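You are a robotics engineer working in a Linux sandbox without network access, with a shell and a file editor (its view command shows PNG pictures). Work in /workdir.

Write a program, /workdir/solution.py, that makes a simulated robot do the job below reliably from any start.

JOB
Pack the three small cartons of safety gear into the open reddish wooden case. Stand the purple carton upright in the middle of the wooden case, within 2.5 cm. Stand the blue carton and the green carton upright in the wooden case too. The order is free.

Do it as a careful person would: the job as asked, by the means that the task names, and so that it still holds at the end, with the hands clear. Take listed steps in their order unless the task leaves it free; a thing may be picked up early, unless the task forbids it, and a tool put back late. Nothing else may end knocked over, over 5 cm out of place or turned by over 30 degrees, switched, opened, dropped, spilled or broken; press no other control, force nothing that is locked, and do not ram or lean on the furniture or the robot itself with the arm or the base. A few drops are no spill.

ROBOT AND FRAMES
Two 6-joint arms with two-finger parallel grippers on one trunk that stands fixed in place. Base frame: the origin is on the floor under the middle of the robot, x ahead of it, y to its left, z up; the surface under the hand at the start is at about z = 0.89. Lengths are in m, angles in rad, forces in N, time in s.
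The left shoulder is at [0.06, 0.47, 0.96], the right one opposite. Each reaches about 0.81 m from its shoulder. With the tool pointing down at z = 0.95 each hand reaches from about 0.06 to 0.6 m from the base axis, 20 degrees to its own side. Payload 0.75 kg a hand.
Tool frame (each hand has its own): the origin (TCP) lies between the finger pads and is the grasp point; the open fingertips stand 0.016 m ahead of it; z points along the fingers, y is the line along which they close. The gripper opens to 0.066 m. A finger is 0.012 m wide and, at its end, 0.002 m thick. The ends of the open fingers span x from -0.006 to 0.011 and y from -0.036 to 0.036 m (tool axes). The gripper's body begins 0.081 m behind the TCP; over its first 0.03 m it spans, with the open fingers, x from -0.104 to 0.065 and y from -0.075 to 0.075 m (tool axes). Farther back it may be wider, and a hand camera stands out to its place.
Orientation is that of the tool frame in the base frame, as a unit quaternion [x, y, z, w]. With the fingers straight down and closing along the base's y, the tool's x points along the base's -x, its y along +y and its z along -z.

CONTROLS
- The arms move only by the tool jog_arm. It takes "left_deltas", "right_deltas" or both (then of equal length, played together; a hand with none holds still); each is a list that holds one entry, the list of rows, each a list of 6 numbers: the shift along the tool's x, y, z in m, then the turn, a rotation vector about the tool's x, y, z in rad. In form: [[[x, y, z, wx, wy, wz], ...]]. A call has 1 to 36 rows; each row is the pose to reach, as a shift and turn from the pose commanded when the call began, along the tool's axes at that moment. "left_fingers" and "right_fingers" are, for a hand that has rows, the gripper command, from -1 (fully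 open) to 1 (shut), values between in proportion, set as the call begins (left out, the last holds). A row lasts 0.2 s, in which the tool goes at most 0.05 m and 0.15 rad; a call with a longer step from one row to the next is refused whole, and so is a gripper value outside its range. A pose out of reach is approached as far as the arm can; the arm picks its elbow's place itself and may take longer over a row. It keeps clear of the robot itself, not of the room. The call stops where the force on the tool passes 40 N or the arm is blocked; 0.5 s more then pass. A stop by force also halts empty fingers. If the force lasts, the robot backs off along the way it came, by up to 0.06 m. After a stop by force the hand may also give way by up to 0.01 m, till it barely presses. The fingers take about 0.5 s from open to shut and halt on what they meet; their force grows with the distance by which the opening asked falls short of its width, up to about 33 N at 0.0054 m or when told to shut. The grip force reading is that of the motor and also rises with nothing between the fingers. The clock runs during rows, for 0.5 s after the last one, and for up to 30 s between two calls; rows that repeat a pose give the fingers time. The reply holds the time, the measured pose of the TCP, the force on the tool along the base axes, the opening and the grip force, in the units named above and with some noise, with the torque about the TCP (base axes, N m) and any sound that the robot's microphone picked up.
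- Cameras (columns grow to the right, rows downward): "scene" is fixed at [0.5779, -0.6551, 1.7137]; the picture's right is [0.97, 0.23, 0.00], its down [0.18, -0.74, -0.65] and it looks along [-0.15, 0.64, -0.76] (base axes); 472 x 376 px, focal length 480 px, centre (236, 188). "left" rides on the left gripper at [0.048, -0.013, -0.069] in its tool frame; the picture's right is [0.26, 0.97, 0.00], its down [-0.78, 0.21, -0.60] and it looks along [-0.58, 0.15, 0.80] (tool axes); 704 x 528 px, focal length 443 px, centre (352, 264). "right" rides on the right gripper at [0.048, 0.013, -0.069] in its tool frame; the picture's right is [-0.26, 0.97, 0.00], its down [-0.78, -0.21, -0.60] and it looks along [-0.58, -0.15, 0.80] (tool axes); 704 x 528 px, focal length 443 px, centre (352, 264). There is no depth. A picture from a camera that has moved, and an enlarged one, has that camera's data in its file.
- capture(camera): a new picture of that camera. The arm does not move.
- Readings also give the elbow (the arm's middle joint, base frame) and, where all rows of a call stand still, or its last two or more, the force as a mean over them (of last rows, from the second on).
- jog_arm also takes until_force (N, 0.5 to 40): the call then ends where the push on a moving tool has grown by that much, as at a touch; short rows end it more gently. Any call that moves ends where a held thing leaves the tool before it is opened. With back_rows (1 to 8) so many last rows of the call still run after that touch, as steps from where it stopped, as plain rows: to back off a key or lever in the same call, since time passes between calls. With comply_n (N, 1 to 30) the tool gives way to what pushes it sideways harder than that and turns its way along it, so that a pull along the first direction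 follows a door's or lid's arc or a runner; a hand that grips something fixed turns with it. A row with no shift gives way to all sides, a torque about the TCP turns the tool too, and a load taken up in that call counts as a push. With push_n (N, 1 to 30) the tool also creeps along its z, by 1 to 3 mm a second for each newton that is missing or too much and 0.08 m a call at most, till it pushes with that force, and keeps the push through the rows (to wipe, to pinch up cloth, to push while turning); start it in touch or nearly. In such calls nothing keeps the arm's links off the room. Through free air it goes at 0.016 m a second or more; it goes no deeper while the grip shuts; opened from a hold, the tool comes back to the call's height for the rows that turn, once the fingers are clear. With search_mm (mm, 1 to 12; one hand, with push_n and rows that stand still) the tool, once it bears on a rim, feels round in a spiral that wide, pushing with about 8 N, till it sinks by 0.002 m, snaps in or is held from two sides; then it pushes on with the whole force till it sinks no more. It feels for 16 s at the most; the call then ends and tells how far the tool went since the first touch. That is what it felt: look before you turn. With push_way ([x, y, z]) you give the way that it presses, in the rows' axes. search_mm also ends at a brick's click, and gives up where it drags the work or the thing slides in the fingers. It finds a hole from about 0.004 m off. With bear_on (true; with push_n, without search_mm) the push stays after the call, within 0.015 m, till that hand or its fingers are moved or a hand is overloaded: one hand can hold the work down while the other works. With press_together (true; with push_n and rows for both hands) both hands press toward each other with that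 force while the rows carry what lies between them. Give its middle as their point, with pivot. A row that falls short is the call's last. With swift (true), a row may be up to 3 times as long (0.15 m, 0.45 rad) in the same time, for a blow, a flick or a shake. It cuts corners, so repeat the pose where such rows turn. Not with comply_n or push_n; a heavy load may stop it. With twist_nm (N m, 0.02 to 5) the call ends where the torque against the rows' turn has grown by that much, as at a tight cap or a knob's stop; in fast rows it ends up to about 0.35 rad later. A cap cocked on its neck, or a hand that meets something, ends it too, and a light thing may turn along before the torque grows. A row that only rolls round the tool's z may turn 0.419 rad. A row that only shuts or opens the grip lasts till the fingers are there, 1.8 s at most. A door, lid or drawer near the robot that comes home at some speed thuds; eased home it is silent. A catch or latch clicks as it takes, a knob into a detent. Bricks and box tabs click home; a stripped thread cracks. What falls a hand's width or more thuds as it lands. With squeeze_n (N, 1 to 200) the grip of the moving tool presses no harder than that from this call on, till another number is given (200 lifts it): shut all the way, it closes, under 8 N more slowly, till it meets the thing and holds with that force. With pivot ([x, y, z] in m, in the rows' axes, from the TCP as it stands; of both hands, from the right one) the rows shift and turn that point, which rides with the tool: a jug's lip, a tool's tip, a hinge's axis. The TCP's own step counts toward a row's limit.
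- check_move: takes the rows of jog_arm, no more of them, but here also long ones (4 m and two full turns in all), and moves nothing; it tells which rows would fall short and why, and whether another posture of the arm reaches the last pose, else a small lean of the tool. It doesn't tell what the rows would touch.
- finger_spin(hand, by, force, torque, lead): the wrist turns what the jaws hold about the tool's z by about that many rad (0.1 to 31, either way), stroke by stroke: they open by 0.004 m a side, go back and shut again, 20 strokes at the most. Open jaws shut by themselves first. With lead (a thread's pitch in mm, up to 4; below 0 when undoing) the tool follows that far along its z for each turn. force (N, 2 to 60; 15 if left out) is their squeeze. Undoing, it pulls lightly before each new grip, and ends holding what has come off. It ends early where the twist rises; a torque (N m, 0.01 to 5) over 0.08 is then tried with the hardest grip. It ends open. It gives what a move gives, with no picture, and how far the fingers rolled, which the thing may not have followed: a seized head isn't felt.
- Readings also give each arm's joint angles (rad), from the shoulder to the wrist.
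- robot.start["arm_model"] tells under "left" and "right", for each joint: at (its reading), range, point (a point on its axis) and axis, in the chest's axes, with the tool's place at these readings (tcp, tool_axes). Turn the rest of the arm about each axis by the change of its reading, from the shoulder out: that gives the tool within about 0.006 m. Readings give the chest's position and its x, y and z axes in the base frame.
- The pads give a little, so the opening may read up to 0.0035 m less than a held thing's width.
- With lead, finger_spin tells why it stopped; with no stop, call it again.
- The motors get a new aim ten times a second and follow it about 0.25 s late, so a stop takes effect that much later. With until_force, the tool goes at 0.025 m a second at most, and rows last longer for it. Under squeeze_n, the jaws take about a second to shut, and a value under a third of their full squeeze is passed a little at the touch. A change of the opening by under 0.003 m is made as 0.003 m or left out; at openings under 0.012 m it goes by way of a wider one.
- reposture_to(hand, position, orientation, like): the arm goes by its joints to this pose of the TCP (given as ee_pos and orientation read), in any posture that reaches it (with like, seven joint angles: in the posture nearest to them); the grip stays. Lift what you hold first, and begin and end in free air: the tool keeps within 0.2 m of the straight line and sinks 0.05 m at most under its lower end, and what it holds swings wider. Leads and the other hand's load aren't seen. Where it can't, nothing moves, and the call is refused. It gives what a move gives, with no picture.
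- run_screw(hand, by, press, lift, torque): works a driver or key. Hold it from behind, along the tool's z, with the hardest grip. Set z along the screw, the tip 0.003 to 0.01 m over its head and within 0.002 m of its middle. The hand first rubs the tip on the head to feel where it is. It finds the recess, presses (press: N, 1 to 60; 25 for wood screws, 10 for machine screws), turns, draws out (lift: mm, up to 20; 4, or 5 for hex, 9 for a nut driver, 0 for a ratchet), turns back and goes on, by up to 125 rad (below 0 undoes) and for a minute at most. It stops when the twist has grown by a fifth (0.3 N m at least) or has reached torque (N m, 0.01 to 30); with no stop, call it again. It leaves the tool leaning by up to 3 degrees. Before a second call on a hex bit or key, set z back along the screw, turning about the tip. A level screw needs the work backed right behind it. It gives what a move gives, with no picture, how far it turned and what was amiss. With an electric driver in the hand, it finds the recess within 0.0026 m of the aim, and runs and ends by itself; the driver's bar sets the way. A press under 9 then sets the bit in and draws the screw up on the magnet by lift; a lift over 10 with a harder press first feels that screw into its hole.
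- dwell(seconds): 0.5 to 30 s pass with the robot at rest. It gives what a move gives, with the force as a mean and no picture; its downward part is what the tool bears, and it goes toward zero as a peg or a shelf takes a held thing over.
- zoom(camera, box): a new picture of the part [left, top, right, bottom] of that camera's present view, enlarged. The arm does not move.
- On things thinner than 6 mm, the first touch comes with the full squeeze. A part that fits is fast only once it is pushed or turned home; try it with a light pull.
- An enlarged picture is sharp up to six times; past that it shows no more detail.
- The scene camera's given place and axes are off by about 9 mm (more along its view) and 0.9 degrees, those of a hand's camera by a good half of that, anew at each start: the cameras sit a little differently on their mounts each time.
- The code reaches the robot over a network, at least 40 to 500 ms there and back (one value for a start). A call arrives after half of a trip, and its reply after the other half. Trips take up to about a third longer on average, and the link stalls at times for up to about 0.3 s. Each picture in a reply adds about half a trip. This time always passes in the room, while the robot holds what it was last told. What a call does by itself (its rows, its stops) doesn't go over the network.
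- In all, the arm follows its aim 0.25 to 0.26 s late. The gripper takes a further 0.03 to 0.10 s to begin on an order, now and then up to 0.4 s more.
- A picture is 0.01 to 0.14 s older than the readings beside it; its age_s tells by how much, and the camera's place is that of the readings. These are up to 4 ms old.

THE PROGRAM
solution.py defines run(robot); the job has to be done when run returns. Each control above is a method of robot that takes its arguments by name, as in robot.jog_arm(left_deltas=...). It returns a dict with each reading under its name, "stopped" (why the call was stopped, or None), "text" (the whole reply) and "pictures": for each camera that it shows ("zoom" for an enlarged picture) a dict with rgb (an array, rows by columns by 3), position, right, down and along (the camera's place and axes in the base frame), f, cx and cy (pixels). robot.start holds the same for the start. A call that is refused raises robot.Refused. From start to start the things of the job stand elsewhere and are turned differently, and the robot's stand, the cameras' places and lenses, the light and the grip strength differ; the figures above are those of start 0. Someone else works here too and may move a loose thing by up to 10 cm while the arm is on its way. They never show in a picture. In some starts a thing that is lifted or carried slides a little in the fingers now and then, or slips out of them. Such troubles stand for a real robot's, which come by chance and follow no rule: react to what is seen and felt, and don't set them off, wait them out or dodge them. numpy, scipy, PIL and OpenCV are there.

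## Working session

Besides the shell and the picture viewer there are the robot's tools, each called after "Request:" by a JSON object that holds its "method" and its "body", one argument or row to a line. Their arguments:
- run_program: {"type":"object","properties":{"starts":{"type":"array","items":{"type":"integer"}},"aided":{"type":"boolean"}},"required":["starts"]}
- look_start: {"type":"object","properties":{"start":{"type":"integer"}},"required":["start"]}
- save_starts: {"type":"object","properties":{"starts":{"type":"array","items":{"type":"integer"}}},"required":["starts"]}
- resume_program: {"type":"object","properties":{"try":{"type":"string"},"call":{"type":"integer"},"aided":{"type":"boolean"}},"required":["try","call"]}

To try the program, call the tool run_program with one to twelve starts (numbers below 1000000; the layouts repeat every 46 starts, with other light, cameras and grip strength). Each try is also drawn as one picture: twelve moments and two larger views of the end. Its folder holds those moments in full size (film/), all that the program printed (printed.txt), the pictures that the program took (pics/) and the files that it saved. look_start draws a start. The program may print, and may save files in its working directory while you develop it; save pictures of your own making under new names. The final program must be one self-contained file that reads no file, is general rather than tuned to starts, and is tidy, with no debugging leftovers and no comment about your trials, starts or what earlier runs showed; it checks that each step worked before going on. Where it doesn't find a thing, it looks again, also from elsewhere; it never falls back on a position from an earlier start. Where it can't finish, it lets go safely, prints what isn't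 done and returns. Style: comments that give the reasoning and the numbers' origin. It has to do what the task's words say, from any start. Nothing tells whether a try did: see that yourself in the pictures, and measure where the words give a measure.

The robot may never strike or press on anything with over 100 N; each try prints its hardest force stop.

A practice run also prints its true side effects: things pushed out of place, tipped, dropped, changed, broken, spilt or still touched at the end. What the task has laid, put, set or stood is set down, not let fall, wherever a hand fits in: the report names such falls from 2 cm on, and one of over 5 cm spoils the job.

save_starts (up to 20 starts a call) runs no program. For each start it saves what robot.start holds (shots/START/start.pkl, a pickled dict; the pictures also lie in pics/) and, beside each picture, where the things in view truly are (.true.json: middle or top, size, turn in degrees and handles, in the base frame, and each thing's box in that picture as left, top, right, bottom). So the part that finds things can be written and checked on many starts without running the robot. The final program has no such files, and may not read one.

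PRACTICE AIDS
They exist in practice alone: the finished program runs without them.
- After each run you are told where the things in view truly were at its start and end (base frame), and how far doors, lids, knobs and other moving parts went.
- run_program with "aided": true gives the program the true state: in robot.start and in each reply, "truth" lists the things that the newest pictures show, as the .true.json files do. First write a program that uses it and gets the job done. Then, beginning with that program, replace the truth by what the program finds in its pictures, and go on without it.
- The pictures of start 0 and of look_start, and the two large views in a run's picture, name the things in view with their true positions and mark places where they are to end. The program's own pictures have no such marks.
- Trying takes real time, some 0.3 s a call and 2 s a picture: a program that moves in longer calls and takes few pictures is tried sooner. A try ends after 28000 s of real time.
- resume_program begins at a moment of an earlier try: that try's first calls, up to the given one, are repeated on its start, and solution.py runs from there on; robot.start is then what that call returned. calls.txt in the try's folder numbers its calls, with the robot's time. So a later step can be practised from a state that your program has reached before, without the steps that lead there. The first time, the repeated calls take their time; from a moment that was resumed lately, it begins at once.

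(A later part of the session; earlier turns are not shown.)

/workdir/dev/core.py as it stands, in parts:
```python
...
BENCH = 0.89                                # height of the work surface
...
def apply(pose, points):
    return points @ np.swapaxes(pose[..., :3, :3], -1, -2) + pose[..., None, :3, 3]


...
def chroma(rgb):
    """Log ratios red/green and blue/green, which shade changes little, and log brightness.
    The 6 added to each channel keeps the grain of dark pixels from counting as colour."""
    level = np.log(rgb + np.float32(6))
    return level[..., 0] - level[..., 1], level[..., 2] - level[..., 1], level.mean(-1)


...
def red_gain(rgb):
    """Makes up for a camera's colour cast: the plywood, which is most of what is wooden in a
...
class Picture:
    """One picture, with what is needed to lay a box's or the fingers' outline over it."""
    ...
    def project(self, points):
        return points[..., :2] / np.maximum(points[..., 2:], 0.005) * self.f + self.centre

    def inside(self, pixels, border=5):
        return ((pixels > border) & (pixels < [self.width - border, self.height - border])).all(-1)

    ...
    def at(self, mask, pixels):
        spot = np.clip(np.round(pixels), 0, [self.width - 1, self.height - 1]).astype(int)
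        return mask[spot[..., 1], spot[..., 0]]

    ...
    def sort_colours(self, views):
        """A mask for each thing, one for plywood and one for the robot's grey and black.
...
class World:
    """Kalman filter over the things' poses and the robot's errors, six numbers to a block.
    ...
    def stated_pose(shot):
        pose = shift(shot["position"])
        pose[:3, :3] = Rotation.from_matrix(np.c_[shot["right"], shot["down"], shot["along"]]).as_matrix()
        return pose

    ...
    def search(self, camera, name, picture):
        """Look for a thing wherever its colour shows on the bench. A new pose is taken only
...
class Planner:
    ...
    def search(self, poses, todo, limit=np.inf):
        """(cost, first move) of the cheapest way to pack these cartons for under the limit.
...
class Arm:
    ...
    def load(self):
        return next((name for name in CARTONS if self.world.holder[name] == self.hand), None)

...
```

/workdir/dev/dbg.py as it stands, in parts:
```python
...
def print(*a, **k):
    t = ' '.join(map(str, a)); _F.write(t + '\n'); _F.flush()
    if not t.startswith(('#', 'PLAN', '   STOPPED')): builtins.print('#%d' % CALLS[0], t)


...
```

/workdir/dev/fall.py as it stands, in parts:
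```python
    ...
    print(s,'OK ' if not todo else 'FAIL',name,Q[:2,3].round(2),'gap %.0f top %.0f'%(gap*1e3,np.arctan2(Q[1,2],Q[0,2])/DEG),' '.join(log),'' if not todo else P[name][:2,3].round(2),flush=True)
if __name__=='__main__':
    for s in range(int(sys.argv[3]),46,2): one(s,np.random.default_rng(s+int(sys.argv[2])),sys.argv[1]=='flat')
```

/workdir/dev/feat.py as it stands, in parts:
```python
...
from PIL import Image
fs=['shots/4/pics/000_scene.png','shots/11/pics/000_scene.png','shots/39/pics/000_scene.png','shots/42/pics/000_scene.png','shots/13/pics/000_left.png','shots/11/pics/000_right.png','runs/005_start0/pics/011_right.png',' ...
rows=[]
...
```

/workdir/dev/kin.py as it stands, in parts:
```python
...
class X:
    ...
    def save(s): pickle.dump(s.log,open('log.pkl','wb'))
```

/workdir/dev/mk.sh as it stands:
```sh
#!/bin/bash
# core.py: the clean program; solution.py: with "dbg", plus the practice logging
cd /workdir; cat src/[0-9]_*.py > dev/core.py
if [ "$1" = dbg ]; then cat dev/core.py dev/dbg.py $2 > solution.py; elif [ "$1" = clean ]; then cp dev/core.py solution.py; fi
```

Request:
{"method": "run_program", "body": {
  "starts": [581,582,583,584,585,586,587,588,589,590,591]
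}}

```text
start 581: the program ran to its end; ended at 195 s after 134 calls; force stops 0; side effects: none; picture: runs/075_start581/film.png
truly, at the start (base frame, m): box of mask filters middle [0.315, -0.064, 0.94], turned 90.0 degrees; cherry box top [0.609, -0.016, 0.9], turned -13.0 degrees; box of nitrile gloves middle [0.478, -0.288, 0.94], turned -26.0 degrees; box of lens wipes middle [0.304, 0.126, 0.94], turned -140.0 degrees; cherry box middle [0.609, -0.016, 0.925], turned -13.0 degrees
truly, at the end (base frame, m): box of mask filters middle [0.609, -0.014, 0.95], turned 46.0 degrees; cherry box top [0.609, -0.016, 0.9], turned -13.0 degrees; box of nitrile gloves middle [0.622, -0.093, 0.95], turned 46.0 degrees; box of lens wipes middle [0.591, 0.071, 0.95], turned -13.0 degrees; sanding blank middle [0.59, 0.483, 0.905], turned 70.0 degrees; wrench middle [0.389, -0.68, 0.893], turned 20.0 degrees
Trying anew: the way to the green carton's spot is not as planned
All cartons are packed.

start 582: the program ran to its end; ended at 227 s after 192 calls; force stops 0; side effects: none; picture: runs/075_start582/film.png
truly, at the start (base frame, m): box of mask filters middle [0.319, 0.044, 0.94], turned 90.0 degrees; cherry box top [0.588, -0.014, 0.9], turned 138.0 degrees; box of nitrile gloves middle [0.322, -0.078, 0.94], turned 38.0 degrees; box of lens wipes middle [0.382, 0.054, 0.94], turned 88.0 degrees; cherry box middle [0.588, -0.014, 0.925], turned 138.0 degrees
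truly, at the end (base frame, m): box of mask filters middle [0.587, -0.013, 0.95], turned -131.0 degrees; cherry box top [0.588, -0.014, 0.9], turned 138.0 degrees; box of nitrile gloves middle [0.57, -0.094, 0.95], turned 33.0 degrees; box of lens wipes middle [0.611, 0.071, 0.95], turned 139.0 degrees; hex bolt middle [0.397, 0.648, 0.898], turned 40.0 degrees; sanding blank middle [0.553, 0.52, 0.905], turned 70.0 degrees
Trying anew: the left hand has met something on its way down
All cartons are packed.

start 583: the program ran to its end; ended at 177 s after 131 calls; force stops 0; side effects: none; picture: runs/075_start583/film.png
truly, at the start (base frame, m): box of mask filters middle [0.305, -0.043, 0.94], turned 90.0 degrees; cherry box top [0.646, 0.118, 0.9], turned -171.0 degrees; box of nitrile gloves middle [0.307, -0.206, 0.94], turned 116.0 degrees; box of lens wipes middle [0.41, 0.088, 0.94], turned -27.0 degrees; cherry box middle [0.646, 0.118, 0.925], turned -171.0 degrees
truly, at the end (base frame, m): box of mask filters middle [0.646, 0.115, 0.95], turned 128.0 degrees; box of nitrile gloves middle [0.628, 0.042, 0.95], turned 159.0 degrees; box of lens wipes middle [0.596, 0.188, 0.95], turned 9.0 degrees; sanding blank middle [0.59, 0.57, 0.905], turned 70.0 degrees
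All cartons are packed.

start 584: the program ran to its end; ended at 190 s after 157 calls; force stops 0; side effects: none; picture: runs/075_start584/film.png
truly, at the start (base frame, m): box of mask filters middle [0.416, -0.103, 0.94], turned 90.0 degrees; cherry box top [0.591, -0.003, 0.9], turned 10.0 degrees; box of nitrile gloves middle [0.331, -0.093, 0.94], turned -167.0 degrees; box of lens wipes middle [0.376, 0.132, 0.94], turned 38.0 degrees; wrench middle [0.439, -0.73, 0.893], turned 20.0 degrees; spindle sander switch middle [0.372, -0.95, 0.937], turned to -0.0 degrees (shut 0.0, open 50.0); cherry box middle [0.591, -0.003, 0.925], turned 10.0 degrees
truly, at the end (base frame, m): box of mask filters middle [0.591, -0.005, 0.95], turned 131.0 degrees; cherry box top [0.591, -0.003, 0.9], turned 10.0 degrees; box of nitrile gloves middle [0.579, -0.095, 0.95], turned 175.0 degrees; box of lens wipes middle [0.6, 0.068, 0.95], turned -50.0 degrees; hex bolt middle [0.447, 0.698, 0.898], turned 40.0 degrees; sanding blank middle [0.589, 0.57, 0.905], turned 70.0 degrees
truly, parts that move: spindle sander switch turns from 0 (shut) to 50 (open) degrees: -0 at the start, -0 to -0 on the way, -0 at the end
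The blue carton has slid by 0.031 m; it is set down to be taken anew.
All cartons are packed.

start 585: the program ran to its end; ended at 144 s after 121 calls; force stops 0; side effects: none; picture: runs/075_start585/film.png
truly, at the start (base frame, m): box of mask filters middle [0.396, 0.146, 0.94], turned 90.0 degrees; cherry box top [0.605, 0.02, 0.9], turned 86.0 degrees; box of nitrile gloves middle [0.33, -0.083, 0.94], turned -13.0 degrees; box of lens wipes middle [0.468, 0.355, 0.94], turned -73.0 degrees; cherry box middle [0.605, 0.02, 0.925], turned 86.0 degrees
truly, at the end (base frame, m): box of mask filters middle [0.605, 0.018, 0.95], turned 146.0 degrees; cherry box top [0.605, 0.02, 0.9], turned 86.0 degrees; box of nitrile gloves middle [0.536, -0.005, 0.95], turned -33.0 degrees; box of lens wipes middle [0.529, 0.067, 0.95], turned -34.0 degrees; wrench middle [0.389, -0.68, 0.893], turned 20.0 degrees
All cartons are packed.

start 586: the program ran to its end; ended at 170 s after 119 calls; force stops 0; side effects: none; picture: runs/075_start586/film.png
truly, at the start (base frame, m): box of mask filters middle [0.267, 0.021, 0.94], turned 90.0 degrees; cherry box top [0.47, 0.097, 0.9], turned -133.0 degrees; box of nitrile gloves middle [0.332, -0.169, 0.94], turned -134.0 degrees; box of lens wipes middle [0.266, 0.17, 0.94], turned 90.0 degrees; cherry box middle [0.47, 0.097, 0.925], turned -133.0 degrees
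truly, at the end (base frame, m): box of mask filters middle [0.471, 0.097, 0.95], turned 122.0 degrees; cherry box top [0.47, 0.097, 0.9], turned -133.0 degrees; box of nitrile gloves middle [0.496, 0.02, 0.95], turned -134.0 degrees; box of lens wipes middle [0.392, 0.117, 0.95], turned 122.0 degrees; sanding blank middle [0.446, 0.62, 0.905], turned 70.0 degrees; cherry box middle [0.47, 0.097, 0.925], turned -133.0 degrees
All cartons are packed.

start 587: the program ran to its end; ended at 208 s after 126 calls; force stops 0; side effects: none; picture: runs/075_start587/film.png
truly, at the start (base frame, m): box of mask filters middle [0.464, -0.011, 0.94], turned 90.0 degrees; cherry box top [0.672, -0.048, 0.9], turned 2.0 degrees; box of nitrile gloves middle [0.391, -0.341, 0.94], turned 30.0 degrees; box of lens wipes middle [0.35, 0.0, 0.94], turned -160.0 degrees; cherry box middle [0.672, -0.048, 0.925], turned 2.0 degrees
truly, at the end (base frame, m): box of mask filters middle [0.671, -0.047, 0.95], turned 61.0 degrees; cherry box top [0.672, -0.048, 0.9], turned 2.0 degrees; box of nitrile gloves middle [0.634, -0.128, 0.95], turned 1.0 degrees; box of lens wipes middle [0.631, 0.032, 0.95], turned 136.0 degrees; hex bolt middle [0.447, 0.648, 0.898], turned 40.0 degrees; sanding blank middle [0.64, 0.435, 0.905], turned 70.0 degrees
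All cartons are packed.

start 588: the program ran to its end; ended at 198 s after 123 calls; force stops 0; side effects: none; picture: runs/075_start588/film.png
truly, at the start (base frame, m): box of mask filters middle [0.375, 0.143, 0.94], turned 90.0 degrees; cherry box top [0.693, 0.081, 0.9], turned -167.0 degrees; box of nitrile gloves middle [0.427, -0.101, 0.94], turned 89.0 degrees; box of lens wipes middle [0.281, 0.062, 0.94], turned -177.0 degrees
truly, at the end (base frame, m): box of mask filters middle [0.691, 0.079, 0.95], turned 132.0 degrees; box of nitrile gloves middle [0.676, -0.024, 0.95], turned 12.0 degrees; box of lens wipes middle [0.636, 0.149, 0.95], turned -167.0 degrees; wrench middle [0.389, -0.68, 0.893], turned 20.0 degrees; sanding blank middle [0.59, 0.585, 0.905], turned 70.0 degrees
All cartons are packed.

start 589: the program ran to its end; ended at 206 s after 124 calls; force stops 0; side effects: none; picture: runs/075_start589/film.png
truly, at the start (base frame, m): box of mask filters middle [0.361, 0.177, 0.94], turned 90.0 degrees; cherry box top [0.728, 0.165, 0.9], turned 79.0 degrees; box of nitrile gloves middle [0.495, -0.026, 0.94], turned 178.0 degrees; box of lens wipes middle [0.495, 0.203, 0.94], turned 87.0 degrees
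truly, at the end (base frame, m): box of mask filters middle [0.726, 0.163, 0.95], turned 168.0 degrees; cherry box top [0.728, 0.165, 0.9], turned 79.0 degrees; box of nitrile gloves middle [0.669, 0.225, 0.95], turned -177.0 degrees; box of lens wipes middle [0.639, 0.132, 0.95], turned 153.0 degrees
All cartons are packed.

start 590: the program ran to its end; ended at 161 s after 137 calls; force stops 0; side effects: none; picture: runs/075_start590/film.png
truly, at the start (base frame, m): box of mask filters middle [0.353, -0.055, 0.94], turned 90.0 degrees; cherry box top [0.537, 0.077, 0.9], turned -162.0 degrees; box of nitrile gloves middle [0.395, -0.195, 0.94], turned -117.0 degrees; box of lens wipes middle [0.351, 0.145, 0.94], turned 74.0 degrees; cherry box middle [0.537, 0.077, 0.925], turned -162.0 degrees
truly, at the end (base frame, m): box of mask filters middle [0.536, 0.076, 0.95], turned 138.0 degrees; cherry box top [0.537, 0.077, 0.9], turned -162.0 degrees; box of nitrile gloves middle [0.527, -0.01, 0.95], turned -163.0 degrees; box of lens wipes middle [0.554, 0.157, 0.95], turned -57.0 degrees; sanding blank middle [0.503, 0.57, 0.905], turned 70.0 degrees; hex bolt middle [0.447, 0.698, 0.898], turned 40.0 degrees
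All cartons are packed.

start 591: the program ran to its end; ended at 189 s after 132 calls; force stops 0; side effects: none; picture: runs/075_start591/film.png
truly, at the start (base frame, m): box of mask filters middle [0.304, -0.012, 0.94], turned 90.0 degrees; cherry box top [0.602, -0.05, 0.9], turned 180.0 degrees; box of nitrile gloves middle [0.373, -0.152, 0.94], turned -89.0 degrees; box of lens wipes middle [0.373, 0.083, 0.94], turned -70.0 degrees; cherry box middle [0.602, -0.05, 0.925], turned 180.0 degrees
truly, at the end (base frame, m): box of mask filters middle [0.601, -0.05, 0.95], turned 30.0 degrees; cherry box top [0.602, -0.05, 0.9], turned 180.0 degrees; box of nitrile gloves middle [0.562, -0.128, 0.95], turned -180.0 degrees; box of lens wipes middle [0.566, 0.03, 0.95], turned -45.0 degrees; wrench middle [0.389, -0.68, 0.893], turned 20.0 degrees
All cartons are packed.
```

View /workdir/runs/074_start571/film.png

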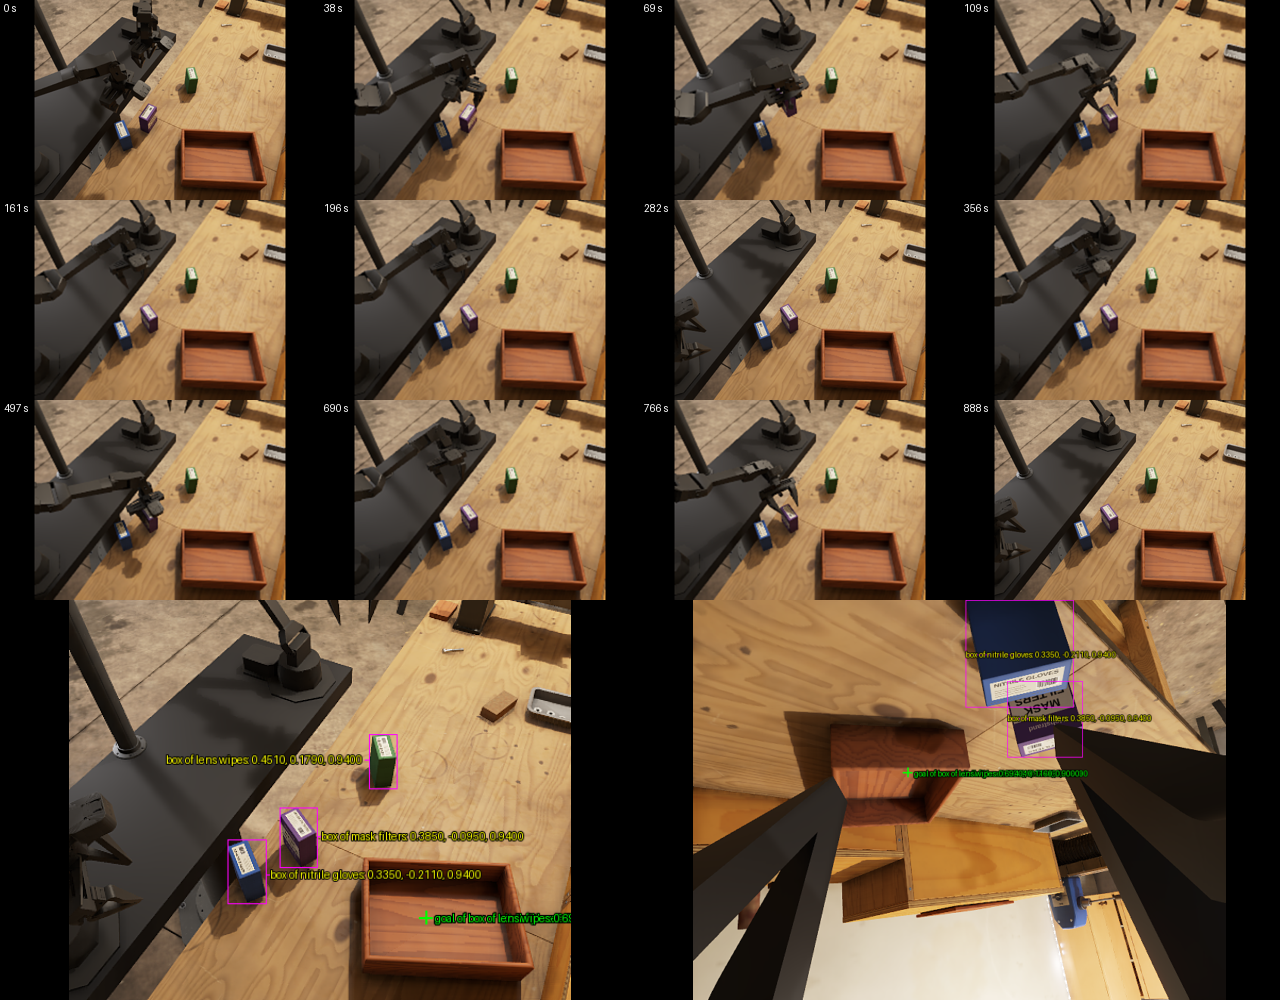

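```bash
cd /workdir && cat dev/replay.py | head -40; tail -12 dev/dbg.py; sed -n 44,80p runs/074_start571/calls.txt | awk '{printf "%s:%s ", $1, substr($4,1,3)}'; echo; ls runs/074_start571/pics/*.png | sed -n 18,42p | xargs -n1 basename | tr '\n' ' '; bash dev/mk.sh dbg
```

```text
"""replay.py run k1,k2..: feed a logged run's pictures to the present World; draw overlays at these calls"""
import sys,pickle,time;sys.path.insert(0,'dev')
import core
from core import *
from PIL import Image
NAMES = {'box of mask filters': 'purple', 'box of nitrile gloves': 'blue', 'box of lens wipes': 'green', 'cherry box': 'case'}
def tru(r): return {NAMES[x['name']]:x for x in r.get('truth') or [] if x['name'] in NAMES and 'centre' in x}
def overlay(W,cam,shot,before=None):
    p=Picture(shot,1,W.red[cam])
    if cam!='scene': p.hide_fingers(W.view(cam,'fingers'),W.opening[cam],5)
    p.sort_colours(before or {});im=np.zeros_like(p.rgb);im[p.wood]=(200,180,120);im[p.grey]=(70,70,70)
    for n,col in dict(case=(200,60,20),purple=(170,0,220),blue=(0,90,255),green=(0,220,0)).items(): im[p.masks[n]]=col
    out=[]
    for I in (np.clip(p.rgb*1.2,0,255),im):
        k=600/I.shape[1];I=cv2.resize(I.astype(np.uint8),None,fx=k,fy=k)
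        for views,c in ((before or {},(255,255,0)),({n:W.view(cam,n) for n in W.known()},(0,255,255))):
            for n,v in views.items():
                P,_,_=p.outline(n,v,[])
                for u in p.project(apply(v,P)): cv2.circle(I,tuple(int(x) for x in (u+.5)*k),1,c,-1)
        out.append(cv2.copyMakeBorder(I[:480],0,max(0,480-I.shape[0]),0,0,cv2.BORDER_CONSTANT))
    return np.vstack(out)
def line(W,seen,T):
    o=[];worst=0
    for n in THINGS:
        if n not in W.known(): o.append(n[0]+'?');continue
        P=W.pose(n);tag=(n[0].upper() if n in seen else n[0])+('*' if W.holder[n] else '')
        if n in T:
            d=(P[:3,3]-T[n]['centre'])*1e3;y=(np.degrees(yaw_of(P))-T[n].get('yaw',0)+90)%180-90;tag+='(%.0f,%.0f,%.0f;%.0f)'%(*d,y)
        if W.holder[n]: tag+='[l%.0f s%.0f]'%(np.degrees(np.arcsin(W.local(n)[2,0])),W.hang_sigma(n)*1e3)
        if abs(P[2,2])<.9: tag+='LYING'
        o.append(tag)
    return ' '.join(o)
def replay(run,show=(),quiet=False,each=None):
    L=pickle.load(open(f'runs/{run}/log.pkl','rb'));W=World(L[0][2]);ims=[];moved=False
    for k,(n,a,r) in enumerate(L):
        if k and n not in ('capture','zoom'):
            W.read(r);moved=True
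            for h in SIDE:
                held=[x for x in CARTONS if W.holder[x]==h];f=a.get(h+'_fingers')
                ok=-.007<W.opening[h]-.04<.003
        _run(Spy(robot))
    except BaseException:
        traceback.print_exc(); print(traceback.format_exc()); raise
    finally:
        for _, _, r in LOG:
            for p in r.get('pictures', {}).values(): p['rgb'] = np.asarray(p['rgb'], np.uint8)
        pickle.dump([(k, a, dict(r)) for k, a, r in LOG], open('log.pkl', 'wb'))


def _dang(W, out, dt, cam, name, pic):
    if out: print('DANGLES', cam, name, (inv(W.local(name))[:3, 3] * 1e3).round())
_wrap(World, 'dangles', _dang)
44:zoo 45:cap 46:jog 47:jog 48:cap 49:zoo 50:cap 51:jog 52:cap 53:zoo 54:jog 55:jog 56:jog 57:jog 58:jog 59:jog 60:jog 61:jog 62:jog 63:zoo 64:cap 65:jog 66:jog 67:jog 68:jog 69:zoo 70:cap 71:jog 72:zoo 73:cap 74:jog 75:jog 76:cap 77:jog 78:jog 79:cap 80:cap 
032_right.png 034_right.png 039_right.png 044_left.png 045_zoom.png 046_right.png 052_left.png 053_zoom.png 054_right.png 058_left.png 059_zoom.png 060_right.png 062_left.png 063_zoom.png 075_zoom.png 076_right.png 083_zoom.png 084_right.png 086_zoom.png 087_right.png 091_right.png 094_left.png 095_right.png 096_zoom.png 101_zoom.png 
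```

Request:
{"method": "run_program", "body": {
  "starts": [571,582]
}}

```text
start 571: the program ran to its end; ended at 853 s after 557 calls; force stops 0; side effects: none; picture: runs/076_start571/film.png
truly, at the start (base frame, m): box of mask filters middle [0.381, -0.097, 0.94], turned 90.0 degrees; cherry box top [0.694, -0.116, 0.9], turned -65.0 degrees; box of nitrile gloves middle [0.335, -0.211, 0.94], turned 143.0 degrees; box of lens wipes middle [0.451, 0.179, 0.94], turned 125.0 degrees; cherry box middle [0.694, -0.116, 0.925], turned -65.0 degrees
truly, at the end (base frame, m): box of mask filters middle [0.38, -0.097, 0.94], turned 150.0 degrees; cherry box top [0.694, -0.116, 0.9], turned -65.0 degrees; box of nitrile gloves middle [0.335, -0.211, 0.94], turned 143.0 degrees; box of lens wipes middle [0.451, 0.179, 0.94], turned 125.0 degrees
#51 Trying anew: a thing is gone from its place
#64 Trying anew: a thing is gone from its place
#76 Trying anew: a thing is gone from its place
#87 Trying anew: a thing is gone from its place
#98 Trying anew: a thing is gone from its place
#109 Trying anew: a thing is gone from its place
#120 Trying anew: a thing is gone from its place
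#133 Trying anew: a thing is gone from its place
#145 Trying anew: a thing is gone from its place
#158 Trying anew: a thing is gone from its place
#176 Trying anew: a thing is gone from its place
#188 Trying anew: a thing is gone from its place
#199 Trying anew: a thing is gone from its place
#210 Trying anew: a thing is gone from its place
#226 Trying anew: a thing is gone from its place
#238 Trying anew: a thing is gone from its place
#249 Trying anew: a thing is gone from its place
#265 Trying anew: a thing is gone from its place
#322 Trying anew: a thing is gone from its place
#333 Trying anew: a thing is gone from its place
#349 Trying anew: a thing is gone from its place
#361 Trying anew: a thing is gone from its place
#372 Trying anew: a thing is gone from its place
#388 Trying anew: a thing is gone from its place
#402 Trying anew: a thing is gone from its place
#414 Trying anew: a thing is gone from its place
#430 Trying anew: a thing is gone from its place
#444 Trying anew: a thing is gone from its place
#456 Trying anew: a thing is gone from its place
#472 Trying anew: a thing is gone from its place
#486 Trying anew: a thing is gone from its place
#498 Trying anew: a thing is gone from its place
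#516 Trying anew: a thing is gone from its place
#528 Trying anew: a thing is gone from its place
#539 Trying anew: a thing is gone from its place
#555 Trying anew: a thing is gone from its place
#557 Not done: purple, blue, green not packed.

start 582: the program ran to its end; ended at 228 s after 197 calls; force stops 0; side effects: none; picture: runs/076_start582/film.png
truly, at the start (base frame, m): box of mask filters middle [0.319, 0.044, 0.94], turned 90.0 degrees; cherry box top [0.588, -0.014, 0.9], turned 138.0 degrees; box of nitrile gloves middle [0.322, -0.078, 0.94], turned 38.0 degrees; box of lens wipes middle [0.382, 0.054, 0.94], turned 88.0 degrees; cherry box middle [0.588, -0.014, 0.925], turned 138.0 degrees
truly, at the end (base frame, m): box of mask filters middle [0.587, -0.014, 0.95], turned -131.0 degrees; cherry box top [0.588, -0.014, 0.9], turned 138.0 degrees; box of nitrile gloves middle [0.579, -0.099, 0.95], turned 33.0 degrees; box of lens wipes middle [0.611, 0.071, 0.95], turned 139.0 degrees; hex bolt middle [0.397, 0.648, 0.898], turned 40.0 degrees; sanding blank middle [0.553, 0.52, 0.905], turned 70.0 degrees
#19 Trying anew: the left hand has met something on its way down
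#197 All cartons are packed.
```

```bash
cd /workdir && cut -c1-150 runs/076_start571/trace.txt | awk '/^#(4[2-9]|5[0-9]|6[0-4]) |^PLAN/{print; n++} n>27{exit}' | grep -v fingers; echo; cut -c1-150 runs/076_start582/trace.txt | sed -n 8,24p | grep -v fingers
```

```text
PLAN purple right lean 0 d52 b-0 to (-151,-275) cost 0.0/0.0 3.0s
PLAN purple right lean 0 d58 b3 to (-151,-275) cost 0.0/0.1 1.7s
#42 look scene: C<699,-119,925> P<384,-101,940> B<339,-214,940> G<455,176,940>  cal lr 0.1s
#43 look right: c<699,-118,925> P<384,-100,940> B<339,-214,940> g<455,176,940>  cal lr 0.3s
PLAN purple right lean 60 d46 b-0 to (0,-0) cost 0.0/3.2 2.9s
#45   r t66 n60 to [ 305  -53 1070] miss [-0.1 -0.7 -8.2] 1.5deg F[1 1 3] open 65.5 q4 104
#47 look scene: C<699,-118,925> P<384,-100,940> B<340,-214,940> G<455,176,940>  cal lr 0.1s
#48 look right: c<699,-118,925> P<384,-100,940> B<340,-214,940> g<455,176,940>  cal lr 0.1s
#49   r t69 n60 to [ 384 -100 1045] miss [-1.5  0.5  1.4] 1.0deg F[1 3 5] open 65.5 q4 93
#50 look scene: C<699,-118,925> P<384,-100,940> B<340,-214,940> G<455,176,940>  cal lr 0.1s
#51 look right: P<384,-100,940> b<340,-213,940> g<455,177,940>  cal lr 0.2s
#52   r t74 n60 to [ 280 -380 1150] miss [ 1.5 -1.1 -3.6] 0.9deg F[8 2 5] open 65.5 q4 84
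#53 look left: C<699,-118,925> P<384,-100,940> b<340,-213,940> G<455,177,940>  cal lr 0.2s
#54 look right: c<699,-118,925> p<385,-100,940> B<340,-214,940> g<455,177,940>  cal lr 0.2s
#55 look scene: C<700,-118,925> P<385,-100,940> B<340,-214,940> G<455,177,940>  cal lr 0.1s
PLAN purple right lean 60 d46 b-0 to (-0,-0) cost 0.0/3.1 2.8s
#56   r t82 n60 to [ 306  -53 1070] miss [ 0.1 -0.8  0.2] 0.8deg F[ -9 -21 -10] open 65.5 q4 103
#58 look scene: C<700,-118,925> P<385,-100,940> B<340,-214,940> G<455,177,940>  cal lr 0.1s
#59 look right: c<700,-118,925> P<385,-100,940> B<340,-214,940> g<455,177,940>  cal lr 0.2s
#60   r t85 n60 to [ 385 -100 1045] miss [-0.9  1.9 -2.3] 0.2deg F[1 3 5] open 65.5 q4 93
#61 look scene: C<700,-118,925> P<385,-100,940> B<340,-214,940> G<455,177,940>  cal lr 0.2s
#62 look right: c<699,-118,925> P<384,-100,940> b<340,-214,940> g<455,177,940>  cal lr 0.2s
#63   r t87 n5 to [ 384 -100 1025] miss [ 4.1 -3.2 -0. ] 0.5deg F[0 3 6] open 65.5 q4 91 nl
#64 look right: p<384,-100,940> b<340,-214,940> g<455,177,940>  cal lr 0.3s
PLAN purple right lean 50 d52 b15 to (-0,-0) cost 0.0/7.4 3.2s
PLAN purple right lean 60 d46 b-0 to (-0,-0) cost 0.0/3.1 3.2s

#7 look scene: C<583,-6,925> P<314,51,940> B<317,-72,940> G<374,62,940>  cal lr 0.1s
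PLAN green left lean 40 d18 b15 to (30,-80) cost 17.4/0.9 5.2s
#8   l t18 n60 to [ 374  131 1070] miss [-0.5  1.7 -1.4] 0.3deg F[-11  12  -8] open 66.1 q4 86
#10 look scene: C<584,-7,925> P<314,50,940> B<317,-72,940> G<375,61,940>  cal lr 0.1s
#11 look left: c<584,-7,925> p<314,50,940> b<317,-72,940> g<375,61,940>  cal lr 0.2s
#12   l t21 n60 to [ 375   76 1042] miss [ 2.   4.1 -0.2] 0.5deg F[ 15 -12   3] open 66.1 q4 59
#13 look scene: C<584,-7,925> P<314,50,940> B<318,-72,940> G<376,60,940>  cal lr 0.1s
#14 look left: c<584,-7,925> p<314,50,940> b<318,-72,940> g<376,60,940>  cal lr 0.2s
#15   l t23 n1 to [ 376   75 1042] miss [ 2.3 -1.6  1.7] 0.6deg F[-10  10  -4] open 66.1 q4 58
#16   l t24 n5 to [ 376   75 1025] miss [-2.8  0.1 -2.3] 0.2deg F[1 0 7] open 66.1 q4 55 nl
#17 look left: c<584,-7,925> p<314,50,940> b<318,-72,940> g<376,60,940>  cal lr 0.2s
#19   l t28 n11 to [376  75 972] miss [12.5  0.9 32.2] 5.1deg F[12 -2 29] open 51.7 q4 48 nl
Trying anew: the left hand has met something on its way down
#20   l t29 n9 to [ 388   76 1044] miss [ 1.1 -1.3  1.2] 0.1deg F[ 0 -2 -8] open 50.9 q4 54
#21   l t32 n60 to [ 280  380 1150] miss [ 0.9 -0.9 -1.3] 0.3deg F[ 9 -2  6] open 50.9 q4 84
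```

```bash
cd /workdir && cat > dev/x.py <<'E'
import sys,pickle;sys.path.insert(0,'dev')
from core import *
from PIL import Image
def panel(run,k,cam):
    L=pickle.load(open(f'runs/{run}/log.pkl','rb'));s=L[k][2]['pictures'][cam];red=red_gain(L[0][2]['pictures'][cam]['rgb'])
    p=Picture(s,1,red);p.sort_colours({});im=np.zeros_like(p.rgb);im[p.wood]=(200,180,120);im[p.grey]=(70,70,70)
    for n,col in dict(case=(200,60,20),purple=(170,0,220),blue=(0,90,255),green=(0,220,0)).items(): im[p.masks[n]]=col
    print(run,k,'red gain %.3f'%red, 'per picture %.3f'%red_gain(s['rgb']))
    return np.vstack([cv2.resize(np.clip(I,0,255).astype(np.uint8),(400,300)) for I in (s['rgb']*1.2,im)])
Image.fromarray(np.hstack([panel('076_start571',0,'right'),panel('076_start571',51,'right'),panel('076_start582',11,'left'),panel('076_start582',17,'left')])).save('dev/a.png')
E
python dev/x.py
```

```text
076_start571 0 red gain 0.955 per picture 0.955
076_start571 51 red gain 0.955 per picture 0.939
076_start582 11 red gain 1.000 per picture 1.155
076_start582 17 red gain 1.000 per picture 1.154
```

View /workdir/dev/a.png

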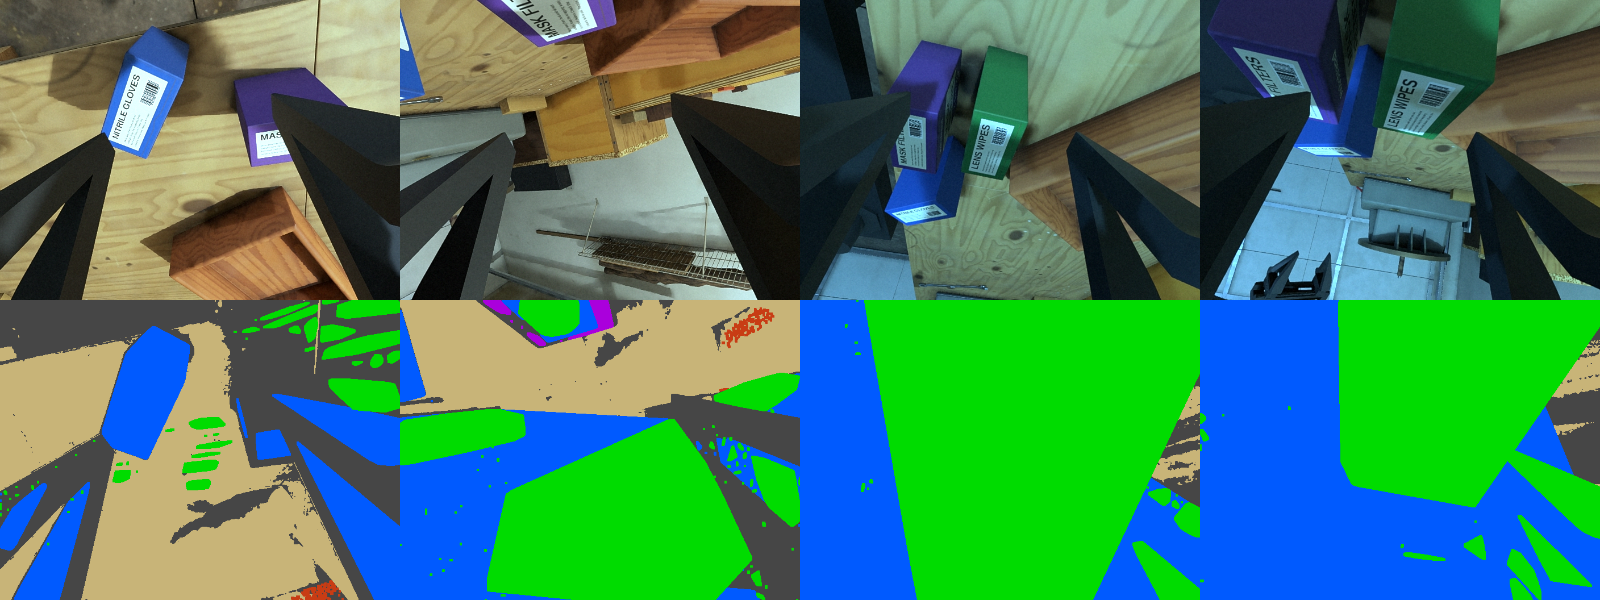

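```bash
cd /workdir && bash dev/mk.sh clean; ls shots | wc -l; ls shots | sort -n | tr '\n' ' ' | cut -c1-400; echo; ls shots/0 shots/0/pics; head -c 500 shots/0/pics/000_scene.true.json; cat runs/075_start582/pics/000_left.json | tr -d ' \n' | cut -c1-400
```

```text
46
0 1 2 3 4 5 6 7 8 9 10 11 12 13 14 15 16 17 18 19 20 21 22 23 24 25 26 27 28 29 30 31 32 33 34 35 36 37 38 39 40 41 42 43 44 45 

shots/0:
pics
start.pkl

shots/0/pics:
000_left.json
000_left.png
000_left.true.json
000_right.json
000_right.png
000_right.true.json
000_scene.json
000_scene.png
000_scene.true.json
{"time_s": 0.0, "things": [{"name": "box of mask filters", "centre": [0.468, -0.217, 0.94], "size": [0.075, 0.04, 0.1], "yaw": 90.0, "tilt": 0, "foot_top_z": [0.89, 0.99], "box": [208, 242, 240, 309]}, {"name": "cherry box", "top": [0.673, -0.096, 0.9], "size": [0.18, 0.26], "yaw": 133.0}, {"name": "box of nitrile gloves", "centre": [0.359, -0.194, 0.94], "size": [0.075, 0.04, 0.1], "yaw": -100.0, "tilt": 0, "foot_top_z": [0.89, 0.99], "box": [149, 225, 191, 287]}, {"name": "box of lens wipes", {"position":[0.2217,0.0959,1.1508],"right":[-0.2572,0.9663,0.0099],"down":[0.7795,0.2014,0.5931],"along":[0.5711,0.1603,-0.8051],"f":442.9,"cx":352.0,"cy":264.0,"age_s":0.017}
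```

Request:
{"method": "save_starts", "body": {
  "starts": [571,582,546,547,548,549,550,551,552,553,554,555,556,557,558,559,560,561,562,563]
}}

```text
shots/571: start.pkl, pics/000_scene.true.json, pics/000_right.true.json, pics/000_left.true.json
shots/582: start.pkl, pics/000_scene.true.json, pics/000_right.true.json, pics/000_left.true.json
shots/546: start.pkl, pics/000_scene.true.json, pics/000_right.true.json, pics/000_left.true.json
shots/547: start.pkl, pics/000_scene.true.json, pics/000_right.true.json, pics/000_left.true.json
shots/548: start.pkl, pics/000_scene.true.json, pics/000_right.true.json, pics/000_left.true.json
shots/549: start.pkl, pics/000_scene.true.json, pics/000_right.true.json, pics/000_left.true.json
shots/550: start.pkl, pics/000_scene.true.json, pics/000_right.true.json, pics/000_left.true.json
shots/551: start.pkl, pics/000_scene.true.json, pics/000_right.true.json, pics/000_left.true.json
shots/552: start.pkl, pics/000_scene.true.json, pics/000_right.true.json, pics/000_left.true.json
shots/553: start.pkl, pics/000_scene.true.json, pics/000_right.true.json, pics/000_left.true.json
shots/554: start.pkl, pics/000_scene.true.json, pics/000_right.true.json, pics/000_left.true.json
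shots/555: start.pkl, pics/000_scene.true.json, pics/000_right.true.json, pics/000_left.true.json
shots/556: start.pkl, pics/000_scene.true.json, pics/000_right.true.json, pics/000_left.true.json
shots/557: start.pkl, pics/000_scene.true.json, pics/000_right.true.json, pics/000_left.true.json
shots/558: start.pkl, pics/000_scene.true.json, pics/000_right.true.json, pics/000_left.true.json
shots/559: start.pkl, pics/000_scene.true.json, pics/000_right.true.json, pics/000_left.true.json
shots/560: start.pkl, pics/000_scene.true.json, pics/000_right.true.json, pics/000_left.true.json
shots/561: start.pkl, pics/000_scene.true.json, pics/000_right.true.json, pics/000_left.true.json
shots/562: start.pkl, pics/000_scene.true.json, pics/000_right.true.json, pics/000_left.true.json
shots/563: start.pkl, pics/000_scene.true.json, pics/000_right.true.json, pics/000_left.true.json
```

```bash
cd /workdir && cat > dev/casts.py <<'E'
import sys,glob,json,os,re;sys.path.insert(0,'dev')
from core import *
from PIL import Image
def starts():
    out={}
    for d in sorted(glob.glob('shots/*/pics'))+sorted(glob.glob('runs/0[4-9]*/pics')):
        if not os.path.exists(d+'/000_scene.png'): continue
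        if d.startswith('runs') and not os.path.exists(d+'/../calls.txt'): continue
        n=int(re.search(r'(\d+)/pics',d).group(1))
        if n in out or (d.startswith('runs') and n<400): continue
        try: out[n]={c:dict(json.load(open(f'{d}/000_{c}.json')),rgb=np.array(Image.open(f'{d}/000_{c}.png').convert('RGB'))) for c in('scene','left','right')}
        except Exception as e: pass
    return out
def bench_px(s):
    x,y=np.meshgrid(np.arange(.25,.8,.004),np.arange(-.5,.5,.004));P=np.c_[x.ravel(),y.ravel(),np.full(x.size,BENCH)]
    p=Picture(s);c=apply(inv(World.stated_pose(s)),P);u=p.project(c);u=u[(c[:,2]>.05)&p.inside(u)]
    col=p.at(cv2.GaussianBlur(p.rgb,(0,0),2),u);return col
if __name__=='__main__':
    S=starts();rows=[]
    for n,ss in S.items():
        for k,(c,s) in enumerate(ss.items()):
            col=bench_px(s);m=col.mean(-1);col=col[m>0.6*np.percentile(m,80)];r,b,l=chroma(col)
            rows.append((n,k,np.median(r),np.median(b),np.median(l),np.log(red_gain(s['rgb'])),(col.max(-1)>250).mean()))
    R=np.array(rows);np.save('dev/casts.npy',R);print(len(S),'starts')
    for k in range(3): print(k,'r',np.percentile(R[R[:,1]==k,2],[0,5,25,50,75,95,100]).round(2),'b',np.percentile(R[R[:,1]==k,3],[0,5,25,50,75,95,100]).round(2),'l',np.percentile(R[R[:,1]==k,4],[0,50,100]).round(2))
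    I=np.full((600,800,3),255,np.uint8)
    for n,k,r,b,l,g,_ in R:
        p=(int((r+.3)*700),int(-b*450));cv2.circle(I,p,3,[(200,0,0),(0,150,0),(0,0,200)][int(k)],-1)
        if abs(r-np.median(R[:,2]))>.15 or abs(b-np.median(R[:,3]))>.25 or n in(571,582): cv2.putText(I,str(int(n)),(p[0]+4,p[1]),0,.35,(0,0,0))
    for v in np.arange(-.2,.9,.2): cv2.putText(I,'%.1f'%v,(int((v+.3)*700),595),0,.4,(0,0,0))
    for v in np.arange(-1.2,0,.2): cv2.putText(I,'%.1f'%v,(0,int(-v*450)),0,.4,(0,0,0))
    Image.fromarray(I).save('dev/a.png')
E
python dev/casts.py
```

```text
138 starts
0 r [0.19 0.2  0.25 0.28 0.31 0.35 0.4 ] b [-0.59 -0.58 -0.53 -0.48 -0.43 -0.38 -0.36] l [4.45 4.84 5.17]
1 r [-0.28  0.2   0.25  0.27  0.29  0.32  0.36] b [-0.6  -0.55 -0.52 -0.5  -0.48 -0.44 -0.15] l [4.59 4.88 5.41]
2 r [0.07 0.24 0.28 0.31 0.33 0.36 0.4 ] b [-0.67 -0.59 -0.56 -0.54 -0.52 -0.46 -0.18] l [3.   4.78 5.11]
```

View /workdir/dev/a.png

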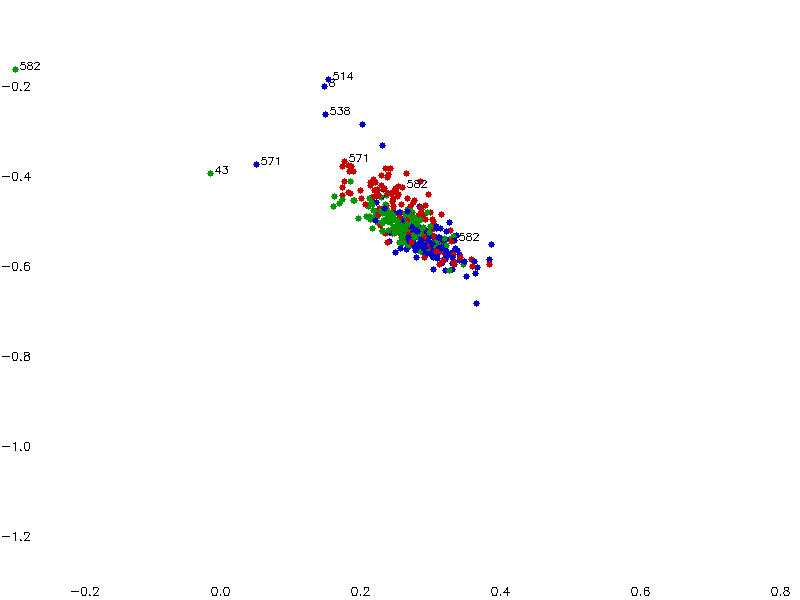

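```bash
cd /workdir && cat > dev/x.py <<'E'
import sys,pickle;sys.path.insert(0,'dev')
from casts import *
S=starts();R=np.load('dev/casts.npy')
print([(int(n),int(k),round(r,2),round(b,2),round(l,1)) for n,k,r,b,l,_,_ in R.tolist() if l<4.45 or b<-.63])
ims=[cv2.resize(S[n][c]['rgb'],(320,240)) for n,c in((582,'left'),(43,'left'),(571,'right'),(514,'right'),(538,'right'))]
Image.fromarray(np.hstack(ims)).save('dev/a.png')
for run,cam in(('076_start582','left'),('076_start582','right'),('076_start571','right')):
    L=pickle.load(open(f'runs/{run}/log.pkl','rb'));o=[]
    for k,(n,a,r) in enumerate(L[:200]):
        s=r.get('pictures',{}).get(cam)
        if s is not None and n in('start','capture'):
            col=bench_px(s);m=col.mean(-1)
            if len(m)>3000:
                col=col[m>0.6*np.percentile(m,80)];o.append('%d:%.2f,%.2f'%(k,*[np.median(x) for x in chroma(col)[:2]]))
    print(run,cam,' '.join(o[::2][:11]))
E
python dev/x.py
```

```text
[(8, 2, 0.16, -0.19, 3.0), (501, 2, 0.38, -0.67, 4.6), (514, 2, 0.17, -0.18, 3.1), (524, 2, 0.25, -0.32, 3.1), (538, 2, 0.16, -0.25, 3.1), (584, 2, 0.22, -0.28, 3.2)]
076_start582 left 0:-0.28,-0.15 11:-0.24,-0.20 17:-0.23,-0.20 29:-0.24,-0.20 34:-0.02,-0.20 42:-0.21,-0.21 70:-0.17,-0.22 77:-0.24,-0.20 82:-0.09,0.80 92:-0.27,0.91 111:-0.27,-0.15
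076_start582 right 0:0.35,-0.53 24:0.34,-0.49 44:0.29,-0.43 51:0.34,-0.47 59:0.34,-0.48 90:0.34,-0.48 98:0.29,-0.43 119:0.36,-0.51 125:0.31,-0.47 139:0.41,-0.50 154:0.32,-0.47
076_start571 right 0:0.07,-0.37 12:-0.02,-0.24 17:-0.01,-0.24 25:0.24,0.46 33:0.01,-0.01 48:0.09,-0.38 54:0.00,-0.28 62:0.09,-0.39 68:0.00,-0.28 76:0.09,-0.39 84:0.09,-0.38
```

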